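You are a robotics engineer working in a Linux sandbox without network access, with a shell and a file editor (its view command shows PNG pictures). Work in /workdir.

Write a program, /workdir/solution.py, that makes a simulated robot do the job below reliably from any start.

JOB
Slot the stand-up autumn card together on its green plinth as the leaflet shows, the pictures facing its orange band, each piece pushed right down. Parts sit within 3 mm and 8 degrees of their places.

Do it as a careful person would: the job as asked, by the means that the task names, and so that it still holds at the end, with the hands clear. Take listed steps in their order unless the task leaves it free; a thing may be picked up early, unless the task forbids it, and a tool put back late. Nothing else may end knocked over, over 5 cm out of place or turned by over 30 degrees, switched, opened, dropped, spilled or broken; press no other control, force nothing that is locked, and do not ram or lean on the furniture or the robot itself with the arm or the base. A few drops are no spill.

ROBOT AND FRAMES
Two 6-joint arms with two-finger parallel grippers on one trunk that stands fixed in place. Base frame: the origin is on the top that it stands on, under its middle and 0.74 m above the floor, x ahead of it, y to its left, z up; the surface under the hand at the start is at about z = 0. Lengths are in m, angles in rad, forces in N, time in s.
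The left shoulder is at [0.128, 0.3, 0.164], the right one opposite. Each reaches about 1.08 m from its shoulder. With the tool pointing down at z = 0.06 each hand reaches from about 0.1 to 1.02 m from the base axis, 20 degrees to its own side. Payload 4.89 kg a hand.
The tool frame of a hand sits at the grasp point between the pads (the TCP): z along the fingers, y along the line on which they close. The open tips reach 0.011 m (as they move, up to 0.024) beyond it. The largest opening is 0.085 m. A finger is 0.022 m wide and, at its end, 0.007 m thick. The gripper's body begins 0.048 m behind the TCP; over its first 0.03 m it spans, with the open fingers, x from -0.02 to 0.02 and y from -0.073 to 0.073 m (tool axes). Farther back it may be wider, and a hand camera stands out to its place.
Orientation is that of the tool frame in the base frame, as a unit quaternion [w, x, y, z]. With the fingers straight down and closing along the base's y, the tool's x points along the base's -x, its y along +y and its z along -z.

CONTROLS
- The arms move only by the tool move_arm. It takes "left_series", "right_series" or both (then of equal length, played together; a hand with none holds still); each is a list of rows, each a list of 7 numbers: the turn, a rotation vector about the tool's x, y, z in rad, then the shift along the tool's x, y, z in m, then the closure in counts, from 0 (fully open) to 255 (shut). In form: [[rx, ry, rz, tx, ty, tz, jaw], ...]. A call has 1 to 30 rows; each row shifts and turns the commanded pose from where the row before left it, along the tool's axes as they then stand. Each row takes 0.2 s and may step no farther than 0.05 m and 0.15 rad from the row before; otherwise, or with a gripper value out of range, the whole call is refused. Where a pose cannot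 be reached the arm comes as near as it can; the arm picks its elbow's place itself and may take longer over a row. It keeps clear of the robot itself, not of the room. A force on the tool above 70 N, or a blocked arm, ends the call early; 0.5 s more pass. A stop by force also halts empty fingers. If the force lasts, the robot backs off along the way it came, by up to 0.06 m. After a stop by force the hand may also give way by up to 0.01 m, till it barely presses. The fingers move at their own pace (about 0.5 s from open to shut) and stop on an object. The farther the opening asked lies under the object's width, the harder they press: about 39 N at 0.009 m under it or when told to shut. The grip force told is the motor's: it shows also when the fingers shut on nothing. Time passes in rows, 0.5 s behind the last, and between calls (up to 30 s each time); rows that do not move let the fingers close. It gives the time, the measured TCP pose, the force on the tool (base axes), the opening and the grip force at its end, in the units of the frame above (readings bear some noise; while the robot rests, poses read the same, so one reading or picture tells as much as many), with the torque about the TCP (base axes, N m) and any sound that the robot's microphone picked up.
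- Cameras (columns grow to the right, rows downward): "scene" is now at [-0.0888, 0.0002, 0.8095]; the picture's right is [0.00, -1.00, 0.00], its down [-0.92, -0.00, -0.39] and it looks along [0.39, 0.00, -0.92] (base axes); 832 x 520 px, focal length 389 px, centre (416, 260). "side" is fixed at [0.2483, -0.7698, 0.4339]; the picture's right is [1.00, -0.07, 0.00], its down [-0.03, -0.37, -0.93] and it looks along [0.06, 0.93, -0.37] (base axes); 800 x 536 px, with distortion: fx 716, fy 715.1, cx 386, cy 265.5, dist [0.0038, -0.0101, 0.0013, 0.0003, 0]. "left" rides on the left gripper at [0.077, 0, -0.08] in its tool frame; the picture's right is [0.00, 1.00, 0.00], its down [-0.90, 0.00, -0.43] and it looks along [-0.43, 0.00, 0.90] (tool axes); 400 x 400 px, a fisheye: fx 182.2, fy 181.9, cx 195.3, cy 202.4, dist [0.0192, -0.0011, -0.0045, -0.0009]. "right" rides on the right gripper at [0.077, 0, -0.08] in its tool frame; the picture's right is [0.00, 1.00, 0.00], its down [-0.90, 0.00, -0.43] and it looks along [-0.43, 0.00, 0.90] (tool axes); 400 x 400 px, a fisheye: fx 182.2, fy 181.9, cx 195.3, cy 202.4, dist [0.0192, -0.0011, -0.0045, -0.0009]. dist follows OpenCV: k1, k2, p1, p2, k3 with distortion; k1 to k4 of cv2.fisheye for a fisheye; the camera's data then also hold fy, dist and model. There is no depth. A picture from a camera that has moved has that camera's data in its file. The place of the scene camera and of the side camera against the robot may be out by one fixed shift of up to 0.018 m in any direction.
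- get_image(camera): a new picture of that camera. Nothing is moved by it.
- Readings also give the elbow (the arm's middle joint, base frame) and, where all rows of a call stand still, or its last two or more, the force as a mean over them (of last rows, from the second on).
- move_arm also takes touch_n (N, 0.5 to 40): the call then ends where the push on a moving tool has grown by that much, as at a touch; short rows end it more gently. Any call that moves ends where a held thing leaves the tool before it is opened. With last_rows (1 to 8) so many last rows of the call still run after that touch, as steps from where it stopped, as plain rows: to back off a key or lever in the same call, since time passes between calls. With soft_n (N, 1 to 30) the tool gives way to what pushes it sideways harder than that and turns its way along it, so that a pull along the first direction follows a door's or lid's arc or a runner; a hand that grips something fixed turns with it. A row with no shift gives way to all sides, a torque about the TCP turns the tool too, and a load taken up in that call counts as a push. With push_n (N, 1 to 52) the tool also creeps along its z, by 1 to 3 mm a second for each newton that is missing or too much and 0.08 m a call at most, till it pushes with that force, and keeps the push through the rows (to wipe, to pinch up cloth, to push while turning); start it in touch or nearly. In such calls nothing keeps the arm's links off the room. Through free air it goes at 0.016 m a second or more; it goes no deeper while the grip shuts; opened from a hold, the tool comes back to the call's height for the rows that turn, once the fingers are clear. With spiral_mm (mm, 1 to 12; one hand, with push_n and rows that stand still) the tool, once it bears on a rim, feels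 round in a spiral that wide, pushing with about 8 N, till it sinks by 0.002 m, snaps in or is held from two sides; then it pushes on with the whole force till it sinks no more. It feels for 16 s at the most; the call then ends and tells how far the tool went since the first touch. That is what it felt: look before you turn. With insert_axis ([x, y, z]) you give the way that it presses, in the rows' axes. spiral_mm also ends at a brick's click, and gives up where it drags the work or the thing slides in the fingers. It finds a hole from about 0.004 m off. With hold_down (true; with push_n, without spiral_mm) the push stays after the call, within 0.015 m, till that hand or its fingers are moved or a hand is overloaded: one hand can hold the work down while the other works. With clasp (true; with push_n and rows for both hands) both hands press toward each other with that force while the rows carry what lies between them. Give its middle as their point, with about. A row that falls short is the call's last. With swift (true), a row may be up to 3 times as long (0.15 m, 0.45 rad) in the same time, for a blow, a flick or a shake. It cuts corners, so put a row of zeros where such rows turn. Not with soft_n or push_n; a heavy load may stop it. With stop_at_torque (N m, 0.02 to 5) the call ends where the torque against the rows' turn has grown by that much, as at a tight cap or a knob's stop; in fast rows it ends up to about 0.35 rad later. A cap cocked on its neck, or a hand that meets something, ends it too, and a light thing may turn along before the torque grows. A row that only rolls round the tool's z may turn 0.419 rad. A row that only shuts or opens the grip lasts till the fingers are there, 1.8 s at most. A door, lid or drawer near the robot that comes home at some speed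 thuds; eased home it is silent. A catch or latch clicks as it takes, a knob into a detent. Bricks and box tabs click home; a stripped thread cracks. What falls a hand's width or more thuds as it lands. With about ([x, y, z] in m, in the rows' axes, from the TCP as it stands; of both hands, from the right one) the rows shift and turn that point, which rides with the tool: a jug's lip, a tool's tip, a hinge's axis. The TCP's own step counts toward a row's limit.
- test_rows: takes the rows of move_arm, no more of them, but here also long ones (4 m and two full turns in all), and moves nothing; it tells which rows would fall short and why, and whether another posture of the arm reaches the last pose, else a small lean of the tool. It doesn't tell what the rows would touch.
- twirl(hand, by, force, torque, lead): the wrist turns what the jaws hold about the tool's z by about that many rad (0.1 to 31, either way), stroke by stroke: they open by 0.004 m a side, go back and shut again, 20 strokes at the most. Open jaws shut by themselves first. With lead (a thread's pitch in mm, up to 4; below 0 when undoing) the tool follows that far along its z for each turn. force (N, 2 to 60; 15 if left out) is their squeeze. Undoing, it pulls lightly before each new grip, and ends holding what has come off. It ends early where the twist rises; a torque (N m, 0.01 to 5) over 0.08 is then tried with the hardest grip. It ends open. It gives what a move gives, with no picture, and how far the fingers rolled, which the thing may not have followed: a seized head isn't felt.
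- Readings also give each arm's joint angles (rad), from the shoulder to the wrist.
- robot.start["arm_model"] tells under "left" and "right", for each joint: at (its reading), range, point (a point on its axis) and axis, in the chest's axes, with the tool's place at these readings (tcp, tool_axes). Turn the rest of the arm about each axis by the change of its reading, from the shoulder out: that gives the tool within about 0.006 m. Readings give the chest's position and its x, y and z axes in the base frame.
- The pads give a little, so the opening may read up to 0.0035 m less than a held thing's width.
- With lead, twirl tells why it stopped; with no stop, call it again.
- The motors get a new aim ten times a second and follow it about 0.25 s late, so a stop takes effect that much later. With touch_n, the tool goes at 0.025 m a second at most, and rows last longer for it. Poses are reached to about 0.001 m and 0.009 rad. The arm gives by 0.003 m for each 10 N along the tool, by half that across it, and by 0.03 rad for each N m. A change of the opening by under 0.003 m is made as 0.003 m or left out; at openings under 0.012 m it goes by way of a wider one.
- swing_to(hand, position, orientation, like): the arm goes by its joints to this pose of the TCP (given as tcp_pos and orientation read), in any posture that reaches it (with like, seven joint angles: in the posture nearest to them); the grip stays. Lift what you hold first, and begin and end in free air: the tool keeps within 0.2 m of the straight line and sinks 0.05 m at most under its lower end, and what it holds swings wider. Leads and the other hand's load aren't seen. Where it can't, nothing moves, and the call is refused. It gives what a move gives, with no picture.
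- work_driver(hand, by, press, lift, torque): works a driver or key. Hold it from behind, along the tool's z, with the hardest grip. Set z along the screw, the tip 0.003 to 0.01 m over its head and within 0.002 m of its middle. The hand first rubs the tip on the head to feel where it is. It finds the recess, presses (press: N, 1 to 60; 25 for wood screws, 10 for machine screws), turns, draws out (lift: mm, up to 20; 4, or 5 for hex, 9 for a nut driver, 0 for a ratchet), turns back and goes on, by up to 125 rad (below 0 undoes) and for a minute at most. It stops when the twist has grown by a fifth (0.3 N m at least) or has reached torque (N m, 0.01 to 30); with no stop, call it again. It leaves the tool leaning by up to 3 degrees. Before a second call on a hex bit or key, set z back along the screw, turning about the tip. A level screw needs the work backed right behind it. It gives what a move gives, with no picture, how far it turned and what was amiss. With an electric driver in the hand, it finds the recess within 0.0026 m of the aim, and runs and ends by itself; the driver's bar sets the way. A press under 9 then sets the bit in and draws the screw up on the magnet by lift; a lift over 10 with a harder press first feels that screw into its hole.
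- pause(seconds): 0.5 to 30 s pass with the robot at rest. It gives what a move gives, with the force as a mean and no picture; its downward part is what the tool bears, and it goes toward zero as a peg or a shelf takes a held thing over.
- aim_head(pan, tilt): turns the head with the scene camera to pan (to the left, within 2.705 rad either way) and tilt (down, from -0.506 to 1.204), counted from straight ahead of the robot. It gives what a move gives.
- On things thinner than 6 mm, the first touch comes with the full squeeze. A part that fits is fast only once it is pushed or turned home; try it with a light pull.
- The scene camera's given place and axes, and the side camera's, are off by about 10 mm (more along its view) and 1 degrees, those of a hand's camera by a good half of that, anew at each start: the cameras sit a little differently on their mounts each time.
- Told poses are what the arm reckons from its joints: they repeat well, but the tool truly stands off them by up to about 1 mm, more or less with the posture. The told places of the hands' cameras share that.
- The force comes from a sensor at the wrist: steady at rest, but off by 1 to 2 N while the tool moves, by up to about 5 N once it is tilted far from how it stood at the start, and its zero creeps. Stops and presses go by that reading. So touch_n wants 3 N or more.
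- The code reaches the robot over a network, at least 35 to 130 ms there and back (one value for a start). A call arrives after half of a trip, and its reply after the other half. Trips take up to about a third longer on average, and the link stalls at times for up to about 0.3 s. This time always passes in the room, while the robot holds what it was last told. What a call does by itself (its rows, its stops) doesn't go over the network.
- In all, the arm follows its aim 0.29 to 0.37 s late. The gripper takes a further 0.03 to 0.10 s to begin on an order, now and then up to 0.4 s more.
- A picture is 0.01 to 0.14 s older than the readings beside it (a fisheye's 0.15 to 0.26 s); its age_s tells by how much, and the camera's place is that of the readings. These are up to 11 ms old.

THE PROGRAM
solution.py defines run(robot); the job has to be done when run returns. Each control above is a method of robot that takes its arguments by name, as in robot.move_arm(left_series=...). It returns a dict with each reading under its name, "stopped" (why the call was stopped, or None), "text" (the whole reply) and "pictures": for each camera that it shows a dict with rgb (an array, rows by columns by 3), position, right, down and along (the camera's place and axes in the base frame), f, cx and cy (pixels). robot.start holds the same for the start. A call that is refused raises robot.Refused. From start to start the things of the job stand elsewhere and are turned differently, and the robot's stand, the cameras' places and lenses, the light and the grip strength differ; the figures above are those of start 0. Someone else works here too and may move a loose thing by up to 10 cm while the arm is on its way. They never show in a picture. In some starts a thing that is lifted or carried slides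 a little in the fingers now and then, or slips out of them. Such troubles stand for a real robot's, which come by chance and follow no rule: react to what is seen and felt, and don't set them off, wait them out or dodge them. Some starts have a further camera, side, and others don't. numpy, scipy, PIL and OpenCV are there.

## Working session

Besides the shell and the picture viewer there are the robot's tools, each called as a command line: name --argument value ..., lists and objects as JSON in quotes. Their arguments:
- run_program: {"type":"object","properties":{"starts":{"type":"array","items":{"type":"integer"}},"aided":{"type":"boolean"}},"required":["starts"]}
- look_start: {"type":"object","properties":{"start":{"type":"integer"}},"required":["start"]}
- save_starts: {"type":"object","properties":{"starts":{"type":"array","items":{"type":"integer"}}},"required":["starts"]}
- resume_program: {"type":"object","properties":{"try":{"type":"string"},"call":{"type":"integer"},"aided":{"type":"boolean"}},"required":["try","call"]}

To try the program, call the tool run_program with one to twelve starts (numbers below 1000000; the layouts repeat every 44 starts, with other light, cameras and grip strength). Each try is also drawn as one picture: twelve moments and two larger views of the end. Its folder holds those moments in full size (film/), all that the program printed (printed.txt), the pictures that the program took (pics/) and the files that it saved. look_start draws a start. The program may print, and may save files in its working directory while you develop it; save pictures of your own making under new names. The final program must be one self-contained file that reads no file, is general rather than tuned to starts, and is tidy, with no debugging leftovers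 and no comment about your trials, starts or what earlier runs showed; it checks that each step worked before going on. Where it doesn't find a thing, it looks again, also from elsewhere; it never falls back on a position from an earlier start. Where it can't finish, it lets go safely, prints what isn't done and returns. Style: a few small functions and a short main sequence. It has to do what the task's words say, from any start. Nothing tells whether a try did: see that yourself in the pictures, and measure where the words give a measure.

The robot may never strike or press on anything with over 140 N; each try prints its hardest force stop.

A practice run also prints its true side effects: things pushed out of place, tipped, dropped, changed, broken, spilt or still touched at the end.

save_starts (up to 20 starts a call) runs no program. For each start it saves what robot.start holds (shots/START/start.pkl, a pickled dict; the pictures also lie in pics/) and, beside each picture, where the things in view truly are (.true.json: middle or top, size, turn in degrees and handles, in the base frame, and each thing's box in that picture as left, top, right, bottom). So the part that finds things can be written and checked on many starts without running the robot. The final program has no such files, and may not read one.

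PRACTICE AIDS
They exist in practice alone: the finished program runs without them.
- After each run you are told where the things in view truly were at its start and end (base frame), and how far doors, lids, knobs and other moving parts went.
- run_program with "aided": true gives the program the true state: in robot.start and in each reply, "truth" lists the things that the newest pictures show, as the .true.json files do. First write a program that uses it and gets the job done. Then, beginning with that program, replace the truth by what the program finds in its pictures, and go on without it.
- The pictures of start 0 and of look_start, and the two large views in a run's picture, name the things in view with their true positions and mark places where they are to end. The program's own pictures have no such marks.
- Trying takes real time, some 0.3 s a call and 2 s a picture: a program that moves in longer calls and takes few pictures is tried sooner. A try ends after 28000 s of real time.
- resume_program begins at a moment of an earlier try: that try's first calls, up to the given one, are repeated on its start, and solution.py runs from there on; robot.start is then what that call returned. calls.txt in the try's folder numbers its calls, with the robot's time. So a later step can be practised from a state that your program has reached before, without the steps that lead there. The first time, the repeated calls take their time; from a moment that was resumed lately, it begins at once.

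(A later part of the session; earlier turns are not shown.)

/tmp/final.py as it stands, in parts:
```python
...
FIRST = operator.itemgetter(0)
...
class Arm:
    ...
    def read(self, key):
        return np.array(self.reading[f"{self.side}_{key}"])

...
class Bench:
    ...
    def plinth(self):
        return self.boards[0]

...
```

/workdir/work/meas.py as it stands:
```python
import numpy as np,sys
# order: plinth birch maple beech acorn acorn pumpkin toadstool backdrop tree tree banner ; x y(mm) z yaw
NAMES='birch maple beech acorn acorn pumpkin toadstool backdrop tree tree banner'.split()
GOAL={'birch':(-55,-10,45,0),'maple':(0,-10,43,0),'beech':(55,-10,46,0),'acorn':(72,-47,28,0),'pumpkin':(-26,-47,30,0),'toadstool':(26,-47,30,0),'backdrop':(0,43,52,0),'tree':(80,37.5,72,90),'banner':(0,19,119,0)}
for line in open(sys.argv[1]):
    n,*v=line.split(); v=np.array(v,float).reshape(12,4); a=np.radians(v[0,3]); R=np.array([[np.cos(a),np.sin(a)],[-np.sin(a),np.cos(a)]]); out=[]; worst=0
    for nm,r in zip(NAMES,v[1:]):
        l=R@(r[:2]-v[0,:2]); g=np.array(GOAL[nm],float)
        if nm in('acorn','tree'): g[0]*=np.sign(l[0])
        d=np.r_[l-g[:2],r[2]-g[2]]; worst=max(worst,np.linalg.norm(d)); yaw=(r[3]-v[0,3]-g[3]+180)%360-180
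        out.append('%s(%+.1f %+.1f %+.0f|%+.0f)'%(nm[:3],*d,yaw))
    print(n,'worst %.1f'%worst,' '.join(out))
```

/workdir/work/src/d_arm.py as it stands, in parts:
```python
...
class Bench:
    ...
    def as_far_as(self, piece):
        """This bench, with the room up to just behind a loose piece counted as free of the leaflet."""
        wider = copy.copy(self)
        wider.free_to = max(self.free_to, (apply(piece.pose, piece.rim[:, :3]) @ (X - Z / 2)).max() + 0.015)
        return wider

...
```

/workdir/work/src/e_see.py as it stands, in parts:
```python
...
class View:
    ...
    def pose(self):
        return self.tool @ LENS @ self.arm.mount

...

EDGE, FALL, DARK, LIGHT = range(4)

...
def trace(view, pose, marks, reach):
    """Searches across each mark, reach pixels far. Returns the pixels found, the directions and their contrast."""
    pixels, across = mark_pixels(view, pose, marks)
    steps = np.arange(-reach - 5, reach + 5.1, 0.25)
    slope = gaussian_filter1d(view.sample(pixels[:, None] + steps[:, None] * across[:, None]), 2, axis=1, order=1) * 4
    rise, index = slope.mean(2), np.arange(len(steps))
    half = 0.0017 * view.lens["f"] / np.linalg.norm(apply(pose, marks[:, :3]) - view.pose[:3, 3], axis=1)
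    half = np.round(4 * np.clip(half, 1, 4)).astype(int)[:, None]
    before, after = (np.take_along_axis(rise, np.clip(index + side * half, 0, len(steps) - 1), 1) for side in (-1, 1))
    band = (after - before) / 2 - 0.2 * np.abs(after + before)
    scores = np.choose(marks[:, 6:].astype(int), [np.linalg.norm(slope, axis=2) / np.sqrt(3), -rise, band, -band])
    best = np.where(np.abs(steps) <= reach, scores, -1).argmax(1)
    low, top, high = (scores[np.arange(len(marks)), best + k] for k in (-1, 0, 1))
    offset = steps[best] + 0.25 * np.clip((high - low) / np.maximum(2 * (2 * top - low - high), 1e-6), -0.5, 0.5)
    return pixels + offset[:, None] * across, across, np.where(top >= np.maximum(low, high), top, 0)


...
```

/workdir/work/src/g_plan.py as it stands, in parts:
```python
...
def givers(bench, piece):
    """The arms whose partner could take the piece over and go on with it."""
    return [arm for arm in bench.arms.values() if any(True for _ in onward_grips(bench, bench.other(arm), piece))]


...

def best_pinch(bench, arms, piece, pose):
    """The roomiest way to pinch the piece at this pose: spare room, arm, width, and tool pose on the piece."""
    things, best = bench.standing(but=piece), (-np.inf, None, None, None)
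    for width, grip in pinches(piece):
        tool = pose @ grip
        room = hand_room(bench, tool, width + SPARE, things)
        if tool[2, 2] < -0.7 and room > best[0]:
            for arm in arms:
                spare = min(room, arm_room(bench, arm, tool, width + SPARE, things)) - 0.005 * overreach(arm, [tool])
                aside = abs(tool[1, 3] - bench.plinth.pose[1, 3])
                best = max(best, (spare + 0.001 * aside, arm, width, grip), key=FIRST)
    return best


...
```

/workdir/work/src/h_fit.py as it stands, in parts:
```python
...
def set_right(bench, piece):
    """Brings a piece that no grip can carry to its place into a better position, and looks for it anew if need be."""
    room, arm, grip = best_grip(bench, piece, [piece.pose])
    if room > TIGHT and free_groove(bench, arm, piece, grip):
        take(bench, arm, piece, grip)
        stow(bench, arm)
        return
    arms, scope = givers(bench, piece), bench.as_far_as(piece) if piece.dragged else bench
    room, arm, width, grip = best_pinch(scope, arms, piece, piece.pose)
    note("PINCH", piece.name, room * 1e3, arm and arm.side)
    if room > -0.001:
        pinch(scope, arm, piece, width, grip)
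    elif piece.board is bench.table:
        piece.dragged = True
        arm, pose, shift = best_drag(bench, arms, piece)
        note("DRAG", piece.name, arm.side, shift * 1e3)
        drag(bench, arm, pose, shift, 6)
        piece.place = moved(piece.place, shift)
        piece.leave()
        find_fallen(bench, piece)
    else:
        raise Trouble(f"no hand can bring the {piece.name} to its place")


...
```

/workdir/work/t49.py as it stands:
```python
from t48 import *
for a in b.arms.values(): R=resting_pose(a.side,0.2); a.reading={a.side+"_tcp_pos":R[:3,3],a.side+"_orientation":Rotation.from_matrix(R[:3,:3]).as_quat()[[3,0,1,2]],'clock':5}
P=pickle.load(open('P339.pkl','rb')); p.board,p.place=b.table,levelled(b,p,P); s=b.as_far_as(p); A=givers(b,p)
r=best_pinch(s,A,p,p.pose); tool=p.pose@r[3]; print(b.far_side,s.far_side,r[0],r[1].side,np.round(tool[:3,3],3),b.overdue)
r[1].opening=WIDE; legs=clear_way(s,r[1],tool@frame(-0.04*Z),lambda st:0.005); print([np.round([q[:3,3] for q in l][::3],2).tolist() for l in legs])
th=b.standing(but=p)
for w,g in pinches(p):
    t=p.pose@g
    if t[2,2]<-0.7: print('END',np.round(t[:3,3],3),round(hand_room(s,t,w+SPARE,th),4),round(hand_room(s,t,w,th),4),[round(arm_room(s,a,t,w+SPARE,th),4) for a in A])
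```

```bash
cd /workdir/work; python - <<'E'
def sub(f,a,b):
    s=open('src/'+f).read(); assert s.count(a)==1,(f,a,s.count(a)); open('src/'+f,'w').write(s.replace(a,b))
sub('e_see.py','EDGE, FALL, DARK, LIGHT = range(4)','EDGE, FALL, DARK = range(3)')
sub('e_see.py',', -rise, band, -band])',', -rise, band])')
sub('g_plan.py','''                aside = abs(tool[1, 3] - bench.plinth.pose[1, 3])
                best = max(best, (spare + 0.001 * aside, arm, width, grip), key=FIRST)''','''                spare -= shyness * max(0, 0.3 - abs(tool[1, 3] - bench.plinth.pose[1, 3]))
                best = max(best, (spare, arm, width, grip), key=FIRST)''')
sub('g_plan.py','''def best_pinch(bench, arms, piece, pose):
    """The roomiest way to pinch the piece at this pose: spare room, arm, width, and tool pose on the piece."""''','''def best_pinch(bench, arms, piece, pose, shyness=0):
    """The roomiest way to pinch the piece at this pose: spare room, arm, width, and tool pose on the piece.

    With shyness, a way counts for less the more squarely it lies behind the plinth, where the leaflet stands."""''')
sub('h_fit.py','''    arms, scope = givers(bench, piece), bench.as_far_as(piece) if piece.dragged else bench
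    room, arm, width, grip = best_pinch(scope, arms, piece, piece.pose)
''','''    arms, scope = givers(bench, piece), bench
    room, arm, width, grip = best_pinch(scope, arms, piece, piece.pose)
    if room <= -0.001 and piece.dragged:
        scope = bench.as_far_as(piece)
        room, arm, width, grip = best_pinch(scope, arms, piece, piece.pose, 0.025)
''')
E
grep -n "marks" src/*.py | grep -v "^src/e_see.py" | cut -c1-150; sed -i 's/r=best_pinch(s,A,p,p.pose)/r=best_pinch(s,A,p,p.pose,0.025)/' t49.py; python t49.py | tail -6 | cut -c1-300; python final.py /workdir/work/cand_043.py; diff cand_042.py cand_043.py; python -m pyflakes cand_043.py 2>&1 | head
```

```text
src/f_loose.py:24:        for pixel in view.pixels(apply(board.pose, board_marks(board, Z)[:, :3])):
src/f_loose.py:137:    marks, kept = apply(poses, few(piece.rim[:, :3], 6)), [0]
src/f_loose.py:139:        if len(kept) < count and norm(marks[kept] - marks[k]).mean(1).min() > 0.003:
0.46787149771546505 0.5299254187929466 0.0024113051276311043 left [0.463 0.248 0.011] False
[[[0.38, 0.35, 0.38]], [[0.4, 0.35, 0.37], [0.43, 0.34, 0.32], [0.45, 0.33, 0.28], [0.47, 0.32, 0.23], [0.48, 0.3, 0.19], [0.48, 0.28, 0.14], [0.47, 0.27, 0.09], [0.46, 0.25, 0.05]], [[0.46, 0.25, 0.05]]]
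END [0.463 0.248 0.011] 0.0025 0.002 [0.005, 0.005]
END [0.463 0.248 0.011] 0.0025 0.002 [0.005, 0.005]
END [0.46  0.114 0.011] 0.0071 0.002 [0.005, 0.005]
END [0.46  0.114 0.011] 0.0071 0.002 [0.005, 0.005]
1873 lines; long: []
164c164,165
<         self.slipped, self.vain_searches, self.misses = False, 0, 0
---
>         self.slipped = self.dragged = False
>         self.begun = self.vain_searches = self.misses = 0
300c301
< PATIENCE = 4800
---
> PATIENCE = 1500
375a377,381
>         self.free_to = 0.37
> 
>     @property
>     def clock(self):
>         return max(arm.reading["clock"] for arm in self.arms.values())
379c385,386
<         return max(arm.reading["clock"] for arm in self.arms.values()) > PATIENCE
---
>         """Whether the latest piece has taken too long."""
>         return self.clock > max(piece.begun for piece in self.pieces) + PATIENCE
397,398c404,411
<         return max([0.37] + [board.pose[0] @ [*corner, 1] for board in self.boards if board.pose is not None
<                              for corner in board.corners]) + 0.01
---
>         return max([self.free_to] + [board.pose[0] @ [*corner, 1] for board in self.boards if board.pose is not None
>                                      for corner in board.corners]) + 0.01
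> 
>     def as_far_as(self, piece):
>         """This bench, with the room up to just behind a loose piece counted as free of the leaflet."""
>         wider = copy.copy(self)
>         wider.free_to = max(self.free_to, (apply(piece.pose, piece.rim[:, :3]) @ (X - Z / 2)).max() + 0.015)
>         return wider
623c636
< EDGE, FALL, DARK, LIGHT = range(4)
---
> EDGE, FALL, DARK = range(3)
657c670
<     scores = np.choose(marks[:, 6:].astype(int), [np.linalg.norm(slope, axis=2) / np.sqrt(3), -rise, band, -band])
---
>     scores = np.choose(marks[:, 6:].astype(int), [np.linalg.norm(slope, axis=2) / np.sqrt(3), -rise, band])
1167a1181,1208
> def shared_edges(sights, grid):
>     """The edges that the views show at a grid of points on the table: their strength, with twice their angle."""
>     edges = []
>     for sight in sights:
>         shade = sight.view.sample(sight.view.pixels(grid))
>         slope = (cv2.Sobel(shade, -1, 0, 1) + 1j * cv2.Sobel(shade, -1, 1, 0)) / 8
>         square = (slope ** 2).sum(2) * sight.shows(grid)
>         edges.append(square / (np.abs(square) + 0.005))
>     return np.mean(edges, 0)
> 
> 
> def lying_flat(evidence, near, reach):
>     """Poses flat on the table round a point at which the piece's outline runs along edges, whatever its colour."""
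>     piece, finds = evidence.piece, []
>     size = int((reach + np.ptp(piece.outline, axis=0).max() / 2) / VOXEL)
>     grid = np.dstack([*(near[:2, None, None] + VOXEL * np.mgrid[-size:size, -size:size]),
>                       np.full((2 * size,) * 2, THICK)])
>     edges = np.fft.fft2(shared_edges(evidence.sights, grid))
>     for side, yaw in itertools.product((1, -1), np.arange(120) * np.pi / 60):
>         pose = frame(turn=yaw * Z) @ frame(turn=side * np.pi / 2 * X) @ frame(-piece.centre)
>         cells = np.round(apply(pose, piece.rim[:, :3])[:, :2] / VOXEL).astype(int)
>         pattern = np.zeros(edges.shape, complex)
>         pattern[tuple(cells.T)] = -(piece.rim[:, 3:] @ pose[:3, :3].T @ [1, 1j, 0]) ** 2
>         scores = np.fft.ifft2(edges * np.fft.fft2(pattern).conj()).real
>         finds.append((scores.max(), moved(pose, grid.reshape(-1, 3)[scores.argmax()] - THICK / 2 * Z)))
>     return np.array([pose for _, pose in sorted(finds, key=FIRST)[-30:]])
> 
> 
1175c1216,1217
<     poses = np.vstack([poses, poses @ frame(2 * piece.centre * X, np.pi * Z), [bench.plinth.pose @ piece.goal]] +
---
>     poses = np.vstack([poses, poses @ frame(2 * piece.centre * X, np.pi * Z), [bench.plinth.pose @ piece.goal],
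>                        lying_flat(evidence, near, reach)] +
1366,1367c1408,1411
< def best_pinch(bench, arms, piece, pose):
<     """The roomiest way to pinch the piece at this pose: spare room, arm, width, and tool pose on the piece."""
---
> def best_pinch(bench, arms, piece, pose, shyness=0):
>     """The roomiest way to pinch the piece at this pose: spare room, arm, width, and tool pose on the piece.
> 
>     With shyness, a way counts for less the more squarely it lies behind the plinth, where the leaflet stands."""
1374a1419
>                 spare -= shyness * max(0, 0.3 - abs(tool[1, 3] - bench.plinth.pose[1, 3]))
1640c1685
<     piece.misses = 0
---
>     piece.misses, piece.dragged = 0, False
1703,1704c1748,1752
<     arms = givers(bench, piece)
<     room, arm, width, grip = best_pinch(bench, arms, piece, piece.pose)
---
>     arms, scope = givers(bench, piece), bench
>     room, arm, width, grip = best_pinch(scope, arms, piece, piece.pose)
>     if room <= -0.001 and piece.dragged:
>         scope = bench.as_far_as(piece)
>         room, arm, width, grip = best_pinch(scope, arms, piece, piece.pose, 0.025)
1706c1754
<         pinch(bench, arm, piece, width, grip)
---
>         pinch(scope, arm, piece, width, grip)
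1707a1756
>         piece.dragged = True
1773a1823
>         piece.begun = piece.begun or bench.clock
python3.13: No module named pyflakes
```

```bash
cd /workdir; cp work/cand_043.py solution.py; cp -r work/src work/src_v8; python -c "import ast;ast.parse(open('solution.py').read());print('ok')"
```

```text
ok
```

run_program --starts '[339,340,341,342,343,344,345,346,347,348,349]'

```text
start 339: the program ran to its end; ended at 925 s after 548 calls; force stops 0; side effects: none; picture: runs/043_start339/film.png
truly, at the start (base frame, m): green slotted plinth middle [0.338, -0.05, 0.007], turned -128.0 degrees; yellow birch leaf cut-out middle [0.318, -0.239, 0.046], turned -83.0 degrees; red maple leaf cut-out middle [0.196, 0.182, 0.044], turned -94.0 degrees; green beech leaf cut-out middle [0.328, -0.314, 0.047], turned -83.0 degrees; acorn cut-out middle [0.179, -0.257, 0.029], turned -83.0 degrees; acorn cut-out middle [0.258, -0.323, 0.029], turned -83.0 degrees; pumpkin cut-out middle [0.202, 0.272, 0.031], turned -94.0 degrees; toadstool cut-out middle [0.249, -0.248, 0.031], turned -83.0 degrees; woodgrain backdrop middle [0.379, 0.214, 0.053], turned -94.0 degrees; tree panel middle [0.325, 0.274, 0.063], turned -94.0 degrees; tree panel middle [0.318, 0.174, 0.063], turned -94.0 degrees; greeting banner middle [0.259, 0.223, 0.02], turned -94.0 degrees; leaflet middle [0.597, -0.01, 0.133], turned -91.0 degrees; blue birch mask middle [0.446, -0.418, 0.016], turned -65.0 degrees; small slotted holder middle [0.253, -0.284, 0.008], turned -83.0 degrees; blue large acorn mask middle [0.388, -0.438, 0.016], turned -105.0 degrees
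truly, at the end (base frame, m): green slotted plinth middle [0.338, -0.048, 0.007], turned -128.0 degrees; yellow birch leaf cut-out middle [0.365, 0.002, 0.045], turned -128.0 degrees; red maple leaf cut-out middle [0.33, -0.042, 0.043], turned -128.0 degrees; green beech leaf cut-out middle [0.295, -0.083, 0.046], turned -128.0 degrees; acorn cut-out middle [0.347, 0.038, 0.028], turned -128.0 degrees; acorn cut-out middle [0.257, -0.075, 0.028], turned -128.0 degrees; pumpkin cut-out middle [0.318, 0.002, 0.03], turned -128.0 degrees; toadstool cut-out middle [0.286, -0.039, 0.03], turned -128.0 degrees; woodgrain backdrop middle [0.372, -0.075, 0.052], turned -128.0 degrees; tree panel middle [0.318, -0.134, 0.072], turned -38.0 degrees; tree panel middle [0.417, -0.009, 0.072], turned -38.0 degrees; greeting banner middle [0.353, -0.06, 0.119], turned -128.0 degrees; blue large acorn mask middle [0.388, -0.438, 0.016], turned -105.0 degrees; blue birch mask middle [0.446, -0.418, 0.016], turned -65.0 degrees; blue beech mask middle [0.44, -0.466, 0.016], turned -80.0 degrees; blue small acorn mask middle [0.386, -0.498, 0.016], turned -80.0 degrees
the right arm stopped in row 5 (right hand): the held thing left the tool; the commanded pose is now the measured one
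The card stands on its plinth.

start 340: the program ran to its end; ended at 818 s after 535 calls; force stops 0; side effects: none; picture: runs/043_start340/film.png
truly, at the start (base frame, m): green slotted plinth middle [0.298, -0.087, 0.007], turned -174.0 degrees; yellow birch leaf cut-out middle [0.306, -0.27, 0.046], turned -94.0 degrees; red maple leaf cut-out middle [0.104, 0.123, 0.044], turned -100.0 degrees; green beech leaf cut-out middle [0.301, -0.346, 0.047], turned -94.0 degrees; acorn cut-out middle [0.166, -0.261, 0.029], turned -94.0 degrees; acorn cut-out middle [0.231, -0.341, 0.029], turned -94.0 degrees; pumpkin cut-out middle [0.119, 0.212, 0.031], turned -100.0 degrees; toadstool cut-out middle [0.236, -0.266, 0.031], turned -94.0 degrees; woodgrain backdrop middle [0.289, 0.138, 0.053], turned -100.0 degrees; tree panel middle [0.241, 0.202, 0.063], turned -100.0 degrees; tree panel middle [0.224, 0.103, 0.063], turned -100.0 degrees; greeting banner middle [0.171, 0.157, 0.02], turned -100.0 degrees; leaflet middle [0.559, 0.069, 0.133], turned -94.0 degrees; blue birch mask middle [0.446, -0.418, 0.016], turned -65.0 degrees; large slotted holder middle [0.2, 0.152, 0.008], turned -100.0 degrees; blue beech mask middle [0.44, -0.466, 0.016], turned -80.0 degrees
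truly, at the end (base frame, m): green slotted plinth middle [0.298, -0.087, 0.007], turned -174.0 degrees; yellow birch leaf cut-out middle [0.352, -0.07, 0.045], turned -174.0 degrees; red maple leaf cut-out middle [0.297, -0.077, 0.043], turned -174.0 degrees; green beech leaf cut-out middle [0.242, -0.083, 0.046], turned -174.0 degrees; acorn cut-out middle [0.221, -0.048, 0.028], turned -174.0 degrees; acorn cut-out middle [0.364, -0.032, 0.028], turned -174.0 degrees; pumpkin cut-out middle [0.318, -0.037, 0.03], turned -174.0 degrees; toadstool cut-out middle [0.266, -0.043, 0.03], turned -174.0 degrees; woodgrain backdrop middle [0.302, -0.13, 0.052], turned -174.0 degrees; tree panel middle [0.222, -0.133, 0.072], turned -85.0 degrees; tree panel middle [0.381, -0.115, 0.072], turned -85.0 degrees; greeting banner middle [0.301, -0.106, 0.119], turned -173.0 degrees; blue large acorn mask middle [0.388, -0.438, 0.016], turned -105.0 degrees; blue birch mask middle [0.446, -0.418, 0.016], turned -65.0 degrees; blue beech mask middle [0.44, -0.466, 0.016], turned -80.0 degrees; blue small acorn mask middle [0.386, -0.498, 0.016], turned -80.0 degrees
the right arm stopped in row 3 (right hand): the held thing left the tool; the commanded pose is now the measured one
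the right arm stopped in row 3 (right hand): the held thing left the tool; the commanded pose is now the measured one
The card stands on its plinth.

start 341: the program ran to its end; ended at 641 s after 422 calls; force stops 0; side effects: none; picture: runs/043_start341/film.png
truly, at the start (base frame, m): green slotted plinth middle [0.345, -0.049, 0.007], turned -25.0 degrees; yellow birch leaf cut-out middle [0.264, -0.243, 0.046], turned -92.0 degrees; red maple leaf cut-out middle [0.115, 0.191, 0.044], turned -96.0 degrees; green beech leaf cut-out middle [0.262, -0.318, 0.047], turned -92.0 degrees; acorn cut-out middle [0.124, -0.239, 0.029], turned -92.0 degrees; acorn cut-out middle [0.192, -0.317, 0.029], turned -92.0 degrees; pumpkin cut-out middle [0.124, 0.28, 0.031], turned -96.0 degrees; toadstool cut-out middle [0.194, -0.241, 0.031], turned -92.0 degrees; woodgrain backdrop middle [0.298, 0.218, 0.053], turned -96.0 degrees; tree panel middle [0.246, 0.279, 0.063], turned -96.0 degrees; tree panel middle [0.236, 0.179, 0.063], turned -96.0 degrees; greeting banner middle [0.179, 0.23, 0.02], turned -96.0 degrees; leaflet middle [0.589, -0.057, 0.133], turned -89.0 degrees
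truly, at the end (base frame, m): green slotted plinth middle [0.346, -0.05, 0.007], turned -25.0 degrees; yellow birch leaf cut-out middle [0.291, -0.037, 0.045], turned -25.0 degrees; red maple leaf cut-out middle [0.342, -0.059, 0.043], turned -25.0 degrees; green beech leaf cut-out middle [0.391, -0.085, 0.046], turned -25.0 degrees; acorn cut-out middle [0.261, -0.062, 0.028], turned -25.0 degrees; acorn cut-out middle [0.391, -0.122, 0.028], turned -25.0 degrees; pumpkin cut-out middle [0.303, -0.081, 0.03], turned -25.0 degrees; toadstool cut-out middle [0.349, -0.103, 0.03], turned -25.0 degrees; woodgrain backdrop middle [0.365, -0.011, 0.052], turned -25.0 degrees; tree panel middle [0.435, -0.051, 0.072], turned 66.0 degrees; tree panel middle [0.29, 0.018, 0.072], turned 66.0 degrees; greeting banner middle [0.355, -0.033, 0.119], turned -25.0 degrees; blue large acorn mask middle [0.388, -0.438, 0.016], turned -105.0 degrees; blue birch mask middle [0.446, -0.418, 0.016], turned -65.0 degrees; blue beech mask middle [0.44, -0.466, 0.016], turned -80.0 degrees; blue small acorn mask middle [0.386, -0.498, 0.016], turned -80.0 degrees
The card stands on its plinth.

start 342: the program ran to its end; ended at 622 s after 385 calls; force stops 0; side effects: none; picture: runs/043_start342/film.png
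truly, at the start (base frame, m): green slotted plinth middle [0.237, -0.048, 0.007], turned 135.0 degrees; yellow birch leaf cut-out middle [0.309, -0.236, 0.046], turned -83.0 degrees; red maple leaf cut-out middle [0.181, 0.177, 0.044], turned -82.0 degrees; green beech leaf cut-out middle [0.318, -0.311, 0.047], turned -83.0 degrees; acorn cut-out middle [0.17, -0.253, 0.029], turned -83.0 degrees; acorn cut-out middle [0.249, -0.32, 0.029], turned -83.0 degrees; pumpkin cut-out middle [0.168, 0.266, 0.031], turned -82.0 degrees; toadstool cut-out middle [0.24, -0.244, 0.031], turned -83.0 degrees; woodgrain backdrop middle [0.352, 0.247, 0.053], turned -82.0 degrees; tree panel middle [0.287, 0.294, 0.063], turned -82.0 degrees; tree panel middle [0.301, 0.195, 0.063], turned -82.0 degrees; greeting banner middle [0.234, 0.23, 0.02], turned -82.0 degrees; leaflet middle [0.521, -0.048, 0.133], turned -88.0 degrees; blue birch mask middle [0.446, -0.418, 0.016], turned -65.0 degrees; blue beech mask middle [0.44, -0.466, 0.016], turned -80.0 degrees; black mask tile middle [0.42, -0.47, 0.004], turned -90.0 degrees
truly, at the end (base frame, m): green slotted plinth middle [0.237, -0.047, 0.007], turned 135.0 degrees; yellow birch leaf cut-out middle [0.283, -0.079, 0.045], turned 135.0 degrees; red maple leaf cut-out middle [0.245, -0.041, 0.043], turned 135.0 degrees; green beech leaf cut-out middle [0.205, -0.001, 0.046], turned 135.0 degrees; acorn cut-out middle [0.321, -0.065, 0.028], turned 134.0 degrees; acorn cut-out middle [0.22, 0.037, 0.028], turned 135.0 degrees; pumpkin cut-out middle [0.289, -0.032, 0.03], turned 134.0 degrees; toadstool cut-out middle [0.252, 0.005, 0.03], turned 135.0 degrees; woodgrain backdrop middle [0.207, -0.077, 0.052],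 turned 135.0 degrees; tree panel middle [0.154, -0.016, 0.072], turned -134.0 degrees; tree panel middle [0.267, -0.13, 0.072], turned -134.0 degrees; greeting banner middle [0.223, -0.06, 0.119], turned 135.0 degrees; blue large acorn mask middle [0.388, -0.438, 0.016], turned -105.0 degrees; blue birch mask middle [0.446, -0.418, 0.016], turned -65.0 degrees; blue beech mask middle [0.44, -0.466, 0.016], turned -80.0 degrees; blue small acorn mask middle [0.386, -0.498, 0.016], turned -80.0 degrees
The card stands on its plinth.

start 343: the program ran to its end; ended at 619 s after 401 calls; force stops 0; side effects: none; picture: runs/043_start343/film.png
truly, at the start (base frame, m): green slotted plinth middle [0.259, -0.05, 0.007], turned -30.0 degrees; yellow birch leaf cut-out middle [0.307, -0.258, 0.046], turned -89.0 degrees; red maple leaf cut-out middle [0.263, 0.196, 0.044], turned -89.0 degrees; green beech leaf cut-out middle [0.308, -0.334, 0.047], turned -89.0 degrees; acorn cut-out middle [0.167, -0.26, 0.029], turned -89.0 degrees; acorn cut-out middle [0.238, -0.335, 0.029], turned -89.0 degrees; pumpkin cut-out middle [0.261, 0.286, 0.031], turned -89.0 degrees; toadstool cut-out middle [0.237, -0.259, 0.031], turned -89.0 degrees; woodgrain backdrop middle [0.442, 0.244, 0.053], turned -89.0 degrees; tree panel middle [0.383, 0.299, 0.063], turned -89.0 degrees; tree panel middle [0.385, 0.199, 0.063], turned -89.0 degrees; greeting banner middle [0.322, 0.242, 0.02], turned -89.0 degrees; leaflet middle [0.565, -0.131, 0.133], turned -91.0 degrees; blue birch mask middle [0.446, -0.418, 0.016], turned -65.0 degrees; large slotted holder middle [0.352, 0.242, 0.008], turned -89.0 degrees; blue beech mask middle [0.44, -0.466, 0.016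], turned -80.0 degrees
truly, at the end (base frame, m): green slotted plinth middle [0.26, -0.051, 0.007], turned -30.0 degrees; yellow birch leaf cut-out middle [0.209, -0.03, 0.045], turned -30.0 degrees; red maple leaf cut-out middle [0.256, -0.06, 0.043], turned -30.0 degrees; green beech leaf cut-out middle [0.305, -0.085, 0.046], turned -30.0 degrees; acorn cut-out middle [0.174, -0.056, 0.028], turned -30.0 degrees; acorn cut-out middle [0.3, -0.128, 0.028], turned -30.0 degrees; pumpkin cut-out middle [0.215, -0.079, 0.03], turned -30.0 degrees; toadstool cut-out middle [0.259, -0.105, 0.03], turned -30.0 degrees; woodgrain backdrop middle [0.282, -0.014, 0.052], turned -30.0 degrees; tree panel middle [0.349, -0.059, 0.072], turned 60.0 degrees; tree panel middle [0.21, 0.021, 0.072], turned 60.0 degrees; greeting banner middle [0.27, -0.035, 0.119], turned -30.0 degrees; blue large acorn mask middle [0.388, -0.438, 0.016], turned -105.0 degrees; blue birch mask middle [0.446, -0.418, 0.016], turned -65.0 degrees; blue beech mask middle [0.44, -0.466, 0.016], turned -80.0 degrees; large slotted holder middle [0.352, 0.242, 0.008], turned -89.0 degrees
The card stands on its plinth.

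start 344: the program ran to its end; ended at 607 s after 384 calls; force stops 0; side effects: none; picture: runs/043_start344/film.png
truly, at the start (base frame, m): green slotted plinth middle [0.331, -0.059, 0.007], turned 16.0 degrees; yellow birch leaf cut-out middle [0.352, -0.302, 0.046], turned -95.0 degrees; red maple leaf cut-out middle [0.239, 0.172, 0.044], turned -98.0 degrees; green beech leaf cut-out middle [0.345, -0.377, 0.047], turned -95.0 degrees; acorn cut-out middle [0.212, -0.289, 0.029], turned -95.0 degrees; acorn cut-out middle [0.275, -0.371, 0.029], turned -95.0 degrees; pumpkin cut-out middle [0.252, 0.261, 0.031], turned -98.0 degrees; toadstool cut-out middle [0.282, -0.295, 0.031], turned -95.0 degrees; woodgrain backdrop middle [0.423, 0.191, 0.053], turned -98.0 degrees; tree panel middle [0.374, 0.254, 0.063], turned -98.0 degrees; tree panel middle [0.36, 0.155, 0.063], turned -98.0 degrees; greeting banner middle [0.305, 0.208, 0.02], turned -98.0 degrees; leaflet middle [0.595, -0.034, 0.133], turned -84.0 degrees; blue birch mask middle [0.446, -0.468, 0.016], turned -65.0 degrees; small slotted holder middle [0.279, -0.331, 0.008], turned -95.0 degrees; large slotted holder middle [0.334, 0.204, 0.008], turned -98.0 degrees
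truly, at the end (base frame, m): green slotted plinth middle [0.331, -0.06, 0.007], turned 16.0 degrees; yellow birch leaf cut-out middle [0.28, -0.085, 0.045], turned 16.0 degrees; red maple leaf cut-out middle [0.334, -0.069, 0.043], turned 16.0 degrees; green beech leaf cut-out middle [0.386, -0.055, 0.046], turned 16.0 degrees; acorn cut-out middle [0.274, -0.125, 0.028], turned 16.0 degrees; acorn cut-out middle [0.413, -0.085, 0.028], turned 16.0 degrees; pumpkin cut-out middle [0.319, -0.112, 0.03], turned 16.0 degrees; toadstool cut-out middle [0.369, -0.098, 0.03], turned 16.0 degrees; woodgrain backdrop middle [0.319, -0.018, 0.052], turned 16.0 degrees; tree panel middle [0.398, -0.001, 0.072], turned 106.0 degrees; tree panel middle [0.244, -0.046, 0.072], turned 106.0 degrees; greeting banner middle [0.326, -0.041, 0.119], turned 16.0 degrees; small slotted holder middle [0.278, -0.331, 0.008], turned -95.0 degrees; blue birch mask middle [0.446, -0.468, 0.016], turned -65.0 degrees; blue large acorn mask middle [0.388, -0.488, 0.016], turned -105.0 degrees; large slotted holder middle [0.334, 0.204, 0.008], turned -98.0 degrees
The card stands on its plinth.

start 345: the program ran to its end; ended at 675 s after 406 calls; force stops 0; side effects: none; picture: runs/043_start345/film.png
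truly, at the start (base frame, m): green slotted plinth middle [0.291, 0.009, 0.007], turned -28.0 degrees; yellow birch leaf cut-out middle [0.402, -0.193, 0.046], turned -96.0 degrees; red maple leaf cut-out middle [0.22, 0.308, 0.044], turned -118.0 degrees; green beech leaf cut-out middle [0.395, -0.268, 0.047], turned -96.0 degrees; acorn cut-out middle [0.263, -0.178, 0.029], turned -96.0 degrees; acorn cut-out middle [0.325, -0.261, 0.029], turned -96.0 degrees; pumpkin cut-out middle [0.263, 0.387, 0.031], turned -118.0 degrees; toadstool cut-out middle [0.333, -0.186, 0.031], turned -96.0 degrees; woodgrain backdrop middle [0.4, 0.262, 0.053], turned -118.0 degrees; tree panel middle [0.375, 0.339, 0.063], turned -118.0 degrees; tree panel middle [0.328, 0.251, 0.063], turned -118.0 degrees; greeting banner middle [0.294, 0.319, 0.02], turned -118.0 degrees; leaflet middle [0.561, -0.087, 0.133], turned -93.0 degrees; small slotted holder middle [0.329, -0.221, 0.008], turned -96.0 degrees; blue birch mask middle [0.446, -0.368, 0.016], turned -65.0 degrees
truly, at the end (base frame, m): green slotted plinth middle [0.294, 0.008, 0.007], turned -28.0 degrees; yellow birch leaf cut-out middle [0.24, 0.022, 0.045], turned -28.0 degrees; red maple leaf cut-out middle [0.289, -0.001, 0.043], turned -28.0 degrees; green beech leaf cut-out middle [0.338, -0.027, 0.046], turned -28.0 degrees; acorn cut-out middle [0.336, -0.068, 0.028], turned -28.0 degrees; pumpkin cut-out middle [0.248, -0.022, 0.03], turned -28.0 degrees; toadstool cut-out middle [0.295, -0.046, 0.03], turned -28.0 degrees; woodgrain backdrop middle [0.314, 0.046, 0.052], turned -28.0 degrees; tree panel middle [0.241, 0.079, 0.072], turned 62.0 degrees; tree panel middle [0.382, 0.004, 0.072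], turned 62.0 degrees; greeting banner middle [0.303, 0.025, 0.119], turned -28.0 degrees; blue large acorn mask middle [0.388, -0.388, 0.016], turned -105.0 degrees; blue birch mask middle [0.446, -0.368, 0.016], turned -65.0 degrees; blue small acorn mask middle [0.386, -0.448, 0.016], turned -80.0 degrees; blue beech mask middle [0.44, -0.416, 0.016], turned -80.0 degrees; large slotted holder middle [0.32, 0.305, 0.008], turned -118.0 degrees
The card stands on its plinth.

start 346: the program ran to its end; ended at 664 s after 396 calls; force stops 0; side effects: none; picture: runs/043_start346/film.png
truly, at the start (base frame, m): green slotted plinth middle [0.261, 0.08, 0.007], turned 156.0 degrees; yellow birch leaf cut-out middle [0.296, -0.177, 0.046], turned -116.0 degrees; red maple leaf cut-out middle [0.254, 0.273, 0.044], turned -87.0 degrees; green beech leaf cut-out middle [0.263, -0.245, 0.047], turned -116.0 degrees; acorn cut-out middle [0.17, -0.116, 0.029], turned -116.0 degrees; acorn cut-out middle [0.2, -0.215, 0.029], turned -116.0 degrees; pumpkin cut-out middle [0.249, 0.363, 0.031], turned -87.0 degrees; toadstool cut-out middle [0.233, -0.147, 0.031], turned -116.0 degrees; woodgrain backdrop middle [0.431, 0.327, 0.053], turned -87.0 degrees; tree panel middle [0.37, 0.38, 0.063], turned -87.0 degrees; tree panel middle [0.375, 0.28, 0.063], turned -87.0 degrees; greeting banner middle [0.311, 0.321, 0.02], turned -87.0 degrees; leaflet middle [0.55, -0.037, 0.133], turned -92.0 degrees; large slotted holder middle [0.341, 0.323, 0.008], turned -87.0 degrees; folded yellow t-shirt middle [0.307, 0.785, 0.031], turned -89.0 degrees; folded yellow t-shirt middle [0.31, 0.789, 0.01], turned -91.0 degrees
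truly, at the end (base frame, m): green slotted plinth middle [0.262, 0.08, 0.007], turned 156.0 degrees; yellow birch leaf cut-out middle [0.316, 0.066, 0.045], turned 156.0 degrees; red maple leaf cut-out middle [0.266, 0.089, 0.043], turned 156.0 degrees; green beech leaf cut-out middle [0.215, 0.109, 0.046], turned 156.0 degrees; acorn cut-out middle [0.216, 0.152, 0.028], turned 156.0 degrees; acorn cut-out middle [0.347, 0.093, 0.028], turned 156.0 degrees; pumpkin cut-out middle [0.305, 0.112, 0.03], turned 156.0 degrees; toadstool cut-out middle [0.257, 0.133, 0.03], turned 156.0 degrees; woodgrain backdrop middle [0.245, 0.04, 0.052], turned 156.0 degrees; tree panel middle [0.174, 0.078, 0.072], turned -114.0 degrees; tree panel middle [0.32, 0.013, 0.072], turned -114.0 degrees; greeting banner middle [0.255, 0.062, 0.119], turned 156.0 degrees; blue large acorn mask middle [0.388, -0.338, 0.016], turned -105.0 degrees; blue small acorn mask middle [0.386, -0.398, 0.016], turned -80.0 degrees; blue beech mask middle [0.44, -0.366, 0.016], turned -80.0 degrees; large slotted holder middle [0.343, 0.323, 0.008], turned -87.0 degrees
The card stands on its plinth.

start 347: the program ran to its end; ended at 1858 s after 867 calls; force stops 0; side effects: none; picture: runs/043_start347/film.png
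truly, at the start (base frame, m): green slotted plinth middle [0.317, -0.046, 0.007], turned 165.0 degrees; yellow birch leaf cut-out middle [0.43, -0.253, 0.046], turned -100.0 degrees; red maple leaf cut-out middle [0.181, 0.17, 0.044], turned -80.0 degrees; green beech leaf cut-out middle [0.417, -0.328, 0.047], turned -100.0 degrees; acorn cut-out middle [0.292, -0.229, 0.029], turned -100.0 degrees; acorn cut-out middle [0.348, -0.316, 0.029], turned -100.0 degrees; pumpkin cut-out middle [0.166, 0.259, 0.031], turned -80.0 degrees; toadstool cut-out middle [0.361, -0.241, 0.031], turned -100.0 degrees; woodgrain backdrop middle [0.351, 0.245, 0.053], turned -80.0 degrees; tree panel middle [0.284, 0.29, 0.063], turned -80.0 degrees; tree panel middle [0.301, 0.191, 0.063], turned -80.0 degrees; greeting banner middle [0.232, 0.225, 0.02], turned -80.0 degrees; leaflet middle [0.591, -0.026, 0.133], turned -90.0 degrees; small slotted holder middle [0.355, -0.277, 0.008], turned -100.0 degrees; blue birch mask middle [0.446, -0.418, 0.016], turned -65.0 degrees; blue large acorn mask middle [0.388, -0.438, 0.016], turned -105.0 degrees
truly, at the end (base frame, m): green slotted plinth middle [0.316, -0.044, 0.007], turned 165.0 degrees; yellow birch leaf cut-out middle [0.436, -0.189, 0.009], turned -106.0 degrees; red maple leaf cut-out middle [0.181, 0.17, 0.044], turned -80.0 degrees; green beech leaf cut-out middle [0.415, -0.328, 0.047], turned -99.0 degrees; acorn cut-out middle [0.259, 0.02, 0.028], turned 165.0 degrees; acorn cut-out middle [0.398, -0.018, 0.028], turned 165.0 degrees; pumpkin cut-out middle [0.353, -0.005, 0.03], turned 165.0 degrees; toadstool cut-out middle [0.304, 0.008, 0.03], turned 165.0 degrees; woodgrain backdrop middle [0.351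, 0.245, 0.053], turned -80.0 degrees; tree panel middle [0.284, 0.29, 0.063], turned -80.0 degrees; tree panel middle [0.301, 0.191, 0.063], turned -80.0 degrees; greeting banner middle [0.232, 0.225, 0.02], turned -80.0 degrees; blue large acorn mask middle [0.388, -0.438, 0.016], turned -105.0 degrees; blue birch mask middle [0.446, -0.418, 0.016], turned -65.0 degrees; small slotted holder middle [0.353, -0.277, 0.008], turned -99.0 degrees; blue beech mask middle [0.44, -0.466, 0.016], turned -80.0 degrees
the right arm stopped in row 7 (right hand): the held thing left the tool; the commanded pose is now the measured one
the birch did not go into its place
the job has taken too long
Not fitted: birch, maple, beech, backdrop, tree, tree, banner.

start 348: the program ran to its end; ended at 630 s after 391 calls; force stops 0; side effects: none; picture: runs/043_start348/film.png
truly, at the start (base frame, m): green slotted plinth middle [0.335, -0.021, 0.007], turned -5.0 degrees; yellow birch leaf cut-out middle [0.447, -0.204, 0.046], turned -92.0 degrees; red maple leaf cut-out middle [0.183, 0.228, 0.044], turned -110.0 degrees; green beech leaf cut-out middle [0.445, -0.28, 0.047], turned -92.0 degrees; acorn cut-out middle [0.308, -0.2, 0.029], turned -92.0 degrees; acorn cut-out middle [0.376, -0.278, 0.029], turned -92.0 degrees; pumpkin cut-out middle [0.214, 0.312, 0.031], turned -110.0 degrees; toadstool cut-out middle [0.378, -0.202, 0.031], turned -92.0 degrees; woodgrain backdrop middle [0.368, 0.207, 0.053], turned -110.0 degrees; tree panel middle [0.332, 0.28, 0.063], turned -110.0 degrees; tree panel middle [0.298, 0.186, 0.063], turned -110.0 degrees; greeting banner middle [0.255, 0.249, 0.02], turned -110.0 degrees; leaflet middle [0.607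, -0.112, 0.133], turned -93.0 degrees; small slotted holder middle [0.377, -0.238, 0.008], turned -92.0 degrees; blue birch mask middle [0.446, -0.418, 0.016], turned -65.0 degrees
truly, at the end (base frame, m): green slotted plinth middle [0.338, -0.019, 0.007], turned -5.0 degrees; yellow birch leaf cut-out middle [0.283, -0.024, 0.045], turned -5.0 degrees; red maple leaf cut-out middle [0.337, -0.031, 0.043], turned -5.0 degrees; green beech leaf cut-out middle [0.391, -0.033, 0.046], turned -5.0 degrees; acorn cut-out middle [0.405, -0.072, 0.028], turned -5.0 degrees; acorn cut-out middle [0.263, -0.06, 0.028], turned -5.0 degrees; pumpkin cut-out middle [0.308, -0.064, 0.03], turned -5.0 degrees; toadstool cut-out middle [0.36, -0.068, 0.03], turned -5.0 degrees; woodgrain backdrop middle [0.342, 0.024, 0.052], turned -5.0 degrees; tree panel middle [0.421, 0.012, 0.072], turned 85.0 degrees; tree panel middle [0.261, 0.025, 0.072], turned 86.0 degrees; greeting banner middle [0.34, 0.0, 0.119], turned -5.0 degrees; blue large acorn mask middle [0.388, -0.438, 0.016], turned -105.0 degrees; blue birch mask middle [0.446, -0.418, 0.016], turned -65.0 degrees; blue beech mask middle [0.44, -0.466, 0.016], turned -80.0 degrees; small slotted holder middle [0.377, -0.238, 0.008], turned -91.0 degrees
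The card stands on its plinth.

start 349: the program ran to its end; ended at 633 s after 403 calls; force stops 0; side effects: none; picture: runs/043_start349/film.png
truly, at the start (base frame, m): green slotted plinth middle [0.265, -0.036, 0.007], turned -50.0 degrees; yellow birch leaf cut-out middle [0.367, -0.247, 0.046], turned -90.0 degrees; red maple leaf cut-out middle [0.219, 0.214, 0.044], turned -90.0 degrees; green beech leaf cut-out middle [0.366, -0.323, 0.047], turned -90.0 degrees; acorn cut-out middle [0.227, -0.246, 0.029], turned -90.0 degrees; acorn cut-out middle [0.296, -0.323, 0.029], turned -90.0 degrees; pumpkin cut-out middle [0.218, 0.304, 0.031], turned -90.0 degrees; toadstool cut-out middle [0.297, -0.247, 0.031], turned -90.0 degrees; woodgrain backdrop middle [0.398, 0.259, 0.053], turned -90.0 degrees; tree panel middle [0.34, 0.315, 0.063], turned -90.0 degrees; tree panel middle [0.341, 0.215, 0.063], turned -90.0 degrees; greeting banner middle [0.278, 0.259, 0.02], turned -90.0 degrees; leaflet middle [0.556, 0.041, 0.133], turned -96.0 degrees; large slotted holder middle [0.308, 0.259, 0.008], turned -90.0 degrees; blue birch mask middle [0.446, -0.418, 0.016], turned -65.0 degrees; small slotted holder middle [0.297, -0.283, 0.008], turned -90.0 degrees
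truly, at the end (base frame, m): green slotted plinth middle [0.265, -0.036, 0.007], turned -50.0 degrees; yellow birch leaf cut-out middle [0.222, -0.001, 0.045], turned -50.0 degrees; red maple leaf cut-out middle [0.257, -0.043, 0.043], turned -50.0 degrees; green beech leaf cut-out middle [0.291, -0.087, 0.046], turned -50.0 degrees; acorn cut-out middle [0.275, -0.121, 0.028], turned -50.0 degrees; acorn cut-out middle [0.183, -0.012, 0.028], turned -50.0 degrees; pumpkin cut-out middle [0.213, -0.047, 0.03], turned -50.0 degrees; toadstool cut-out middle [0.246, -0.087, 0.03], turned -50.0 degrees; woodgrain backdrop middle [0.298, -0.009, 0.052], turned -50.0 degrees; tree panel middle [0.346, -0.073, 0.072], turned 41.0 degrees; tree panel middle [0.243, 0.049, 0.072], turned 41.0 degrees; greeting banner middle [0.28, -0.025, 0.119], turned -50.0 degrees; blue large acorn mask middle [0.388, -0.438, 0.016], turned -105.0 degrees; blue birch mask middle [0.446, -0.418, 0.016], turned -65.0 degrees; small slotted holder middle [0.296, -0.283, 0.008], turned -90.0 degrees; blue beech mask middle [0.44, -0.466, 0.016], turned -80.0 degrees
The card stands on its plinth.
```

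```bash
cd /workdir/work; cat > e043.txt <<'E'
339 338 -48 7 -128 365 2 45 -128 330 -42 43 -128 295 -83 46 -128 347 38 28 -128 257 -75 28 -128 318 2 30 -128 286 -39 30 -128 372 -75 52 -128 318 -134 72 -38 417 -9 72 -38 353 -60 119 -128
340 298 -87 7 -174 352 -70 45 -174 297 -77 43 -174 242 -83 46 -174 221 -48 28 -174 364 -32 28 -174 318 -37 30 -174 266 -43 30 -174 302 -130 52 -174 222 -133 72 -85 381 -115 72 -85 301 -106 119 -173
341 346 -50 7 -25 291 -37 45 -25 342 -59 43 -25 391 -85 46 -25 261 -62 28 -25 391 -122 28 -25 303 -81 30 -25 349 -103 30 -25 365 -11 52 -25 435 -51 72 66 290 18 72 66 355 -33 119 -25
342 237 -47 7 135 283 -79 45 135 245 -41 43 135 205 -1 46 135 321 -65 28 134 220 37 28 135 289 -32 30 134 252 5 30 135 207 -77 52 135 154 -16 72 -134 267 -130 72 -134 223 -60 119 135
343 260 -51 7 -30 209 -30 45 -30 256 -60 43 -30 305 -85 46 -30 174 -56 28 -30 300 -128 28 -30 215 -79 30 -30 259 -105 30 -30 282 -14 52 -30 349 -59 72 60 210 21 72 60 270 -35 119 -30
344 331 -60 7 16 280 -85 45 16 334 -69 43 16 386 -55 46 16 274 -125 28 16 413 -85 28 16 319 -112 30 16 369 -98 30 16 319 -18 52 16 398 -1 72 106 244 -46 72 106 326 -41 119 16
345 294 8 7 -28 240 22 45 -28 289 -1 43 -28 338 -27 46 -28 336 -68 28 -28 336 -68 28 -28 248 -22 30 -28 295 -46 30 -28 314 46 52 -28 241 79 72 62 382 4 72 62 303 25 119 -28
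346 262 80 7 156 316 66 45 156 266 89 43 156 215 109 46 156 216 152 28 156 347 93 28 156 305 112 30 156 257 133 30 156 245 40 52 156 174 78 72 -114 320 13 72 -114 255 62 119 156
348 338 -19 7 -5 283 -24 45 -5 337 -31 43 -5 391 -33 46 -5 405 -72 28 -5 263 -60 28 -5 308 -64 30 -5 360 -68 30 -5 342 24 52 -5 421 12 72 85 261 25 72 86 340 0 119 -5
349 265 -36 7 -50 222 -1 45 -50 257 -43 43 -50 291 -87 46 -50 275 -121 28 -50 183 -12 28 -50 213 -47 30 -50 246 -87 30 -50 298 -9 52 -50 346 -73 72 41 243 49 72 41 280 -25 119 -50
E
python meas.py e043.txt; cmp cand_043.py ../solution.py && echo same; ls ../runs/043_start345/pics | sort -n | tail -8; grep -n "get_image" ../runs/043_start347/calls.txt | wc -l
```

```text
339 worst 2.5 bir(-1.0 +0.5 +0|+0) map(+0.2 +0.0 +0|+0) bee(-0.9 -2.3 +0|+0) aco(-1.3 +1.1 +0|+0) aco(-0.9 -0.2 +0|+0) pum(-1.1 +0.5 +0|+0) toa(-1.1 +0.5 +0|+0) bac(+0.3 +0.4 +0|+0) tre(+0.1 -0.3 +0|+0) tre(+0.6 +0.7 +0|+0) ban(+0.2 +0.2 +0|+0)
340 worst 1.4 bir(-0.5 -1.3 +0|+0) map(-0.1 -0.0 +0|+0) bee(+0.3 +0.2 +0|+0) aco(+0.5 +0.2 +0|+0) aco(+0.6 -0.8 +0|+0) pum(+0.9 -0.6 +0|+0) toa(+1.2 -0.1 +0|+0) bac(+0.5 +0.2 +0|+0) tre(+0.4 +0.3 +0|-1) tre(+0.4 -1.0 +0|-1) ban(-1.0 +0.2 +0|+1)
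341 worst 2.8 bir(-0.3 -1.5 +0|+0) map(+0.2 +0.2 +0|+0) bee(+0.6 -2.7 +0|+0) aco(+0.0 +0.2 +0|+0) aco(-0.8 +0.8 +0|+0) pum(+0.1 +0.7 +0|+0) toa(-0.9 +0.2 +0|+0) bac(+0.7 +0.4 +0|+0) tre(+1.1 -0.8 +0|+1) tre(+0.5 +0.5 +0|+1) ban(+1.0 +0.2 +0|+0)
342 worst 1.4 bir(-0.2 +0.1 +0|+0) map(-1.4 +0.1 +0|+0) bee(+0.2 +0.1 +0|+0) aco(-0.1 +0.3 +0|-1) aco(-0.6 -0.4 +0|+0) pum(-0.2 -0.4 +0|-1) toa(+0.2 -0.4 +0|+0) bac(-0.0 -0.6 +0|+0) tre(+0.6 -0.7 +0|+1) tre(+0.1 -0.0 +0|+1) ban(+0.7 +0.1 +0|+0)
343 worst 3.2 bir(+0.3 +2.7 +0|+0) map(+1.0 +0.2 +0|+0) bee(+1.0 +3.1 +0|+0) aco(+0.0 -0.3 +0|+0) aco(+1.1 +0.3 +0|+0) pum(+1.0 +0.3 +0|+0) toa(+0.1 -0.3 +0|+0) bac(+0.6 +0.0 +0|+0) tre(+1.1 +0.1 +0|+0) tre(+0.7 -0.1 +0|+0) ban(+0.7 -0.1 +0|+0)
344 worst 1.0 bir(-0.9 +0.0 +0|+0) map(+0.4 +0.5 +0|+0) bee(-0.8 -0.4 +0|+0) aco(-0.7 +0.2 +0|+0) aco(-0.1 +0.4 +0|+0) pum(+0.1 +0.3 +0|+0) toa(+0.1 -0.0 +0|+0) bac(+0.0 +0.7 +0|+0) tre(+0.7 +0.7 +0|+0) tre(+0.2 -0.1 +0|+0) ban(+0.4 +0.6 +0|+0)
345 worst 3.1 bir(+0.7 -3.0 +0|+0) map(-0.2 -0.3 +0|+0) bee(+0.3 -0.2 +0|+0) aco(+0.8 -0.4 +0|+0) aco(+0.8 -0.4 +0|+0) pum(-0.5 -1.1 +0|+0) toa(+0.2 -0.2 +0|+0) bac(-0.2 -0.1 +0|+0) tre(-0.1 +0.3 +0|+0) tre(-0.4 +0.3 +0|+0) ban(-0.0 +0.2 +0|+0)
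346 worst 2.6 bir(-0.0 +0.8 +0|+0) map(+0.0 +0.2 +0|+0) bee(-0.3 +2.6 +0|+0) aco(-0.7 -0.1 +0|+0) aco(-0.4 +0.6 +0|+0) pum(-0.3 +0.3 +0|+0) toa(+0.1 +0.6 +0|+0) bac(-0.7 +0.5 +0|+0) tre(-0.4 +0.1 +0|+0) tre(-0.2 +0.1 +0|+0) ban(-0.9 +0.3 +0|+0)
348 worst 2.0 bir(+0.6 +0.2 +0|+0) map(+0.0 -2.0 +0|+0) bee(-1.0 +0.7 +0|+0) aco(-0.6 +0.0 +0|+0) aco(+0.9 -0.4 +0|+0) pum(+0.0 -0.4 +0|+0) toa(+0.2 +0.1 +0|+0) bac(+0.2 +0.2 +0|+0) tre(-0.0 +0.6 +0|+0) tre(-0.5 -0.4 +0|+1) ban(+0.3 +0.1 +0|+0)
349 worst 3.0 bir(+0.5 -0.4 +0|+0) map(+0.2 -0.6 +0|+0) bee(+0.8 -2.9 +0|+0) aco(-0.5 +0.0 +0|+0) aco(+0.9 -0.4 +0|+0) pum(+1.0 +0.1 +0|+0) toa(+0.9 -0.3 +0|+0) bac(+0.5 -0.4 +0|+0) tre(+0.4 +0.8 +0|+1) tre(+0.7 +0.3 +0|+1) ban(+1.2 -0.4 +0|+0)
same
434_left.json
434_left.png
438_left.json
438_left.png
442_left.json
442_left.png
446_left.json
446_left.png
161
```

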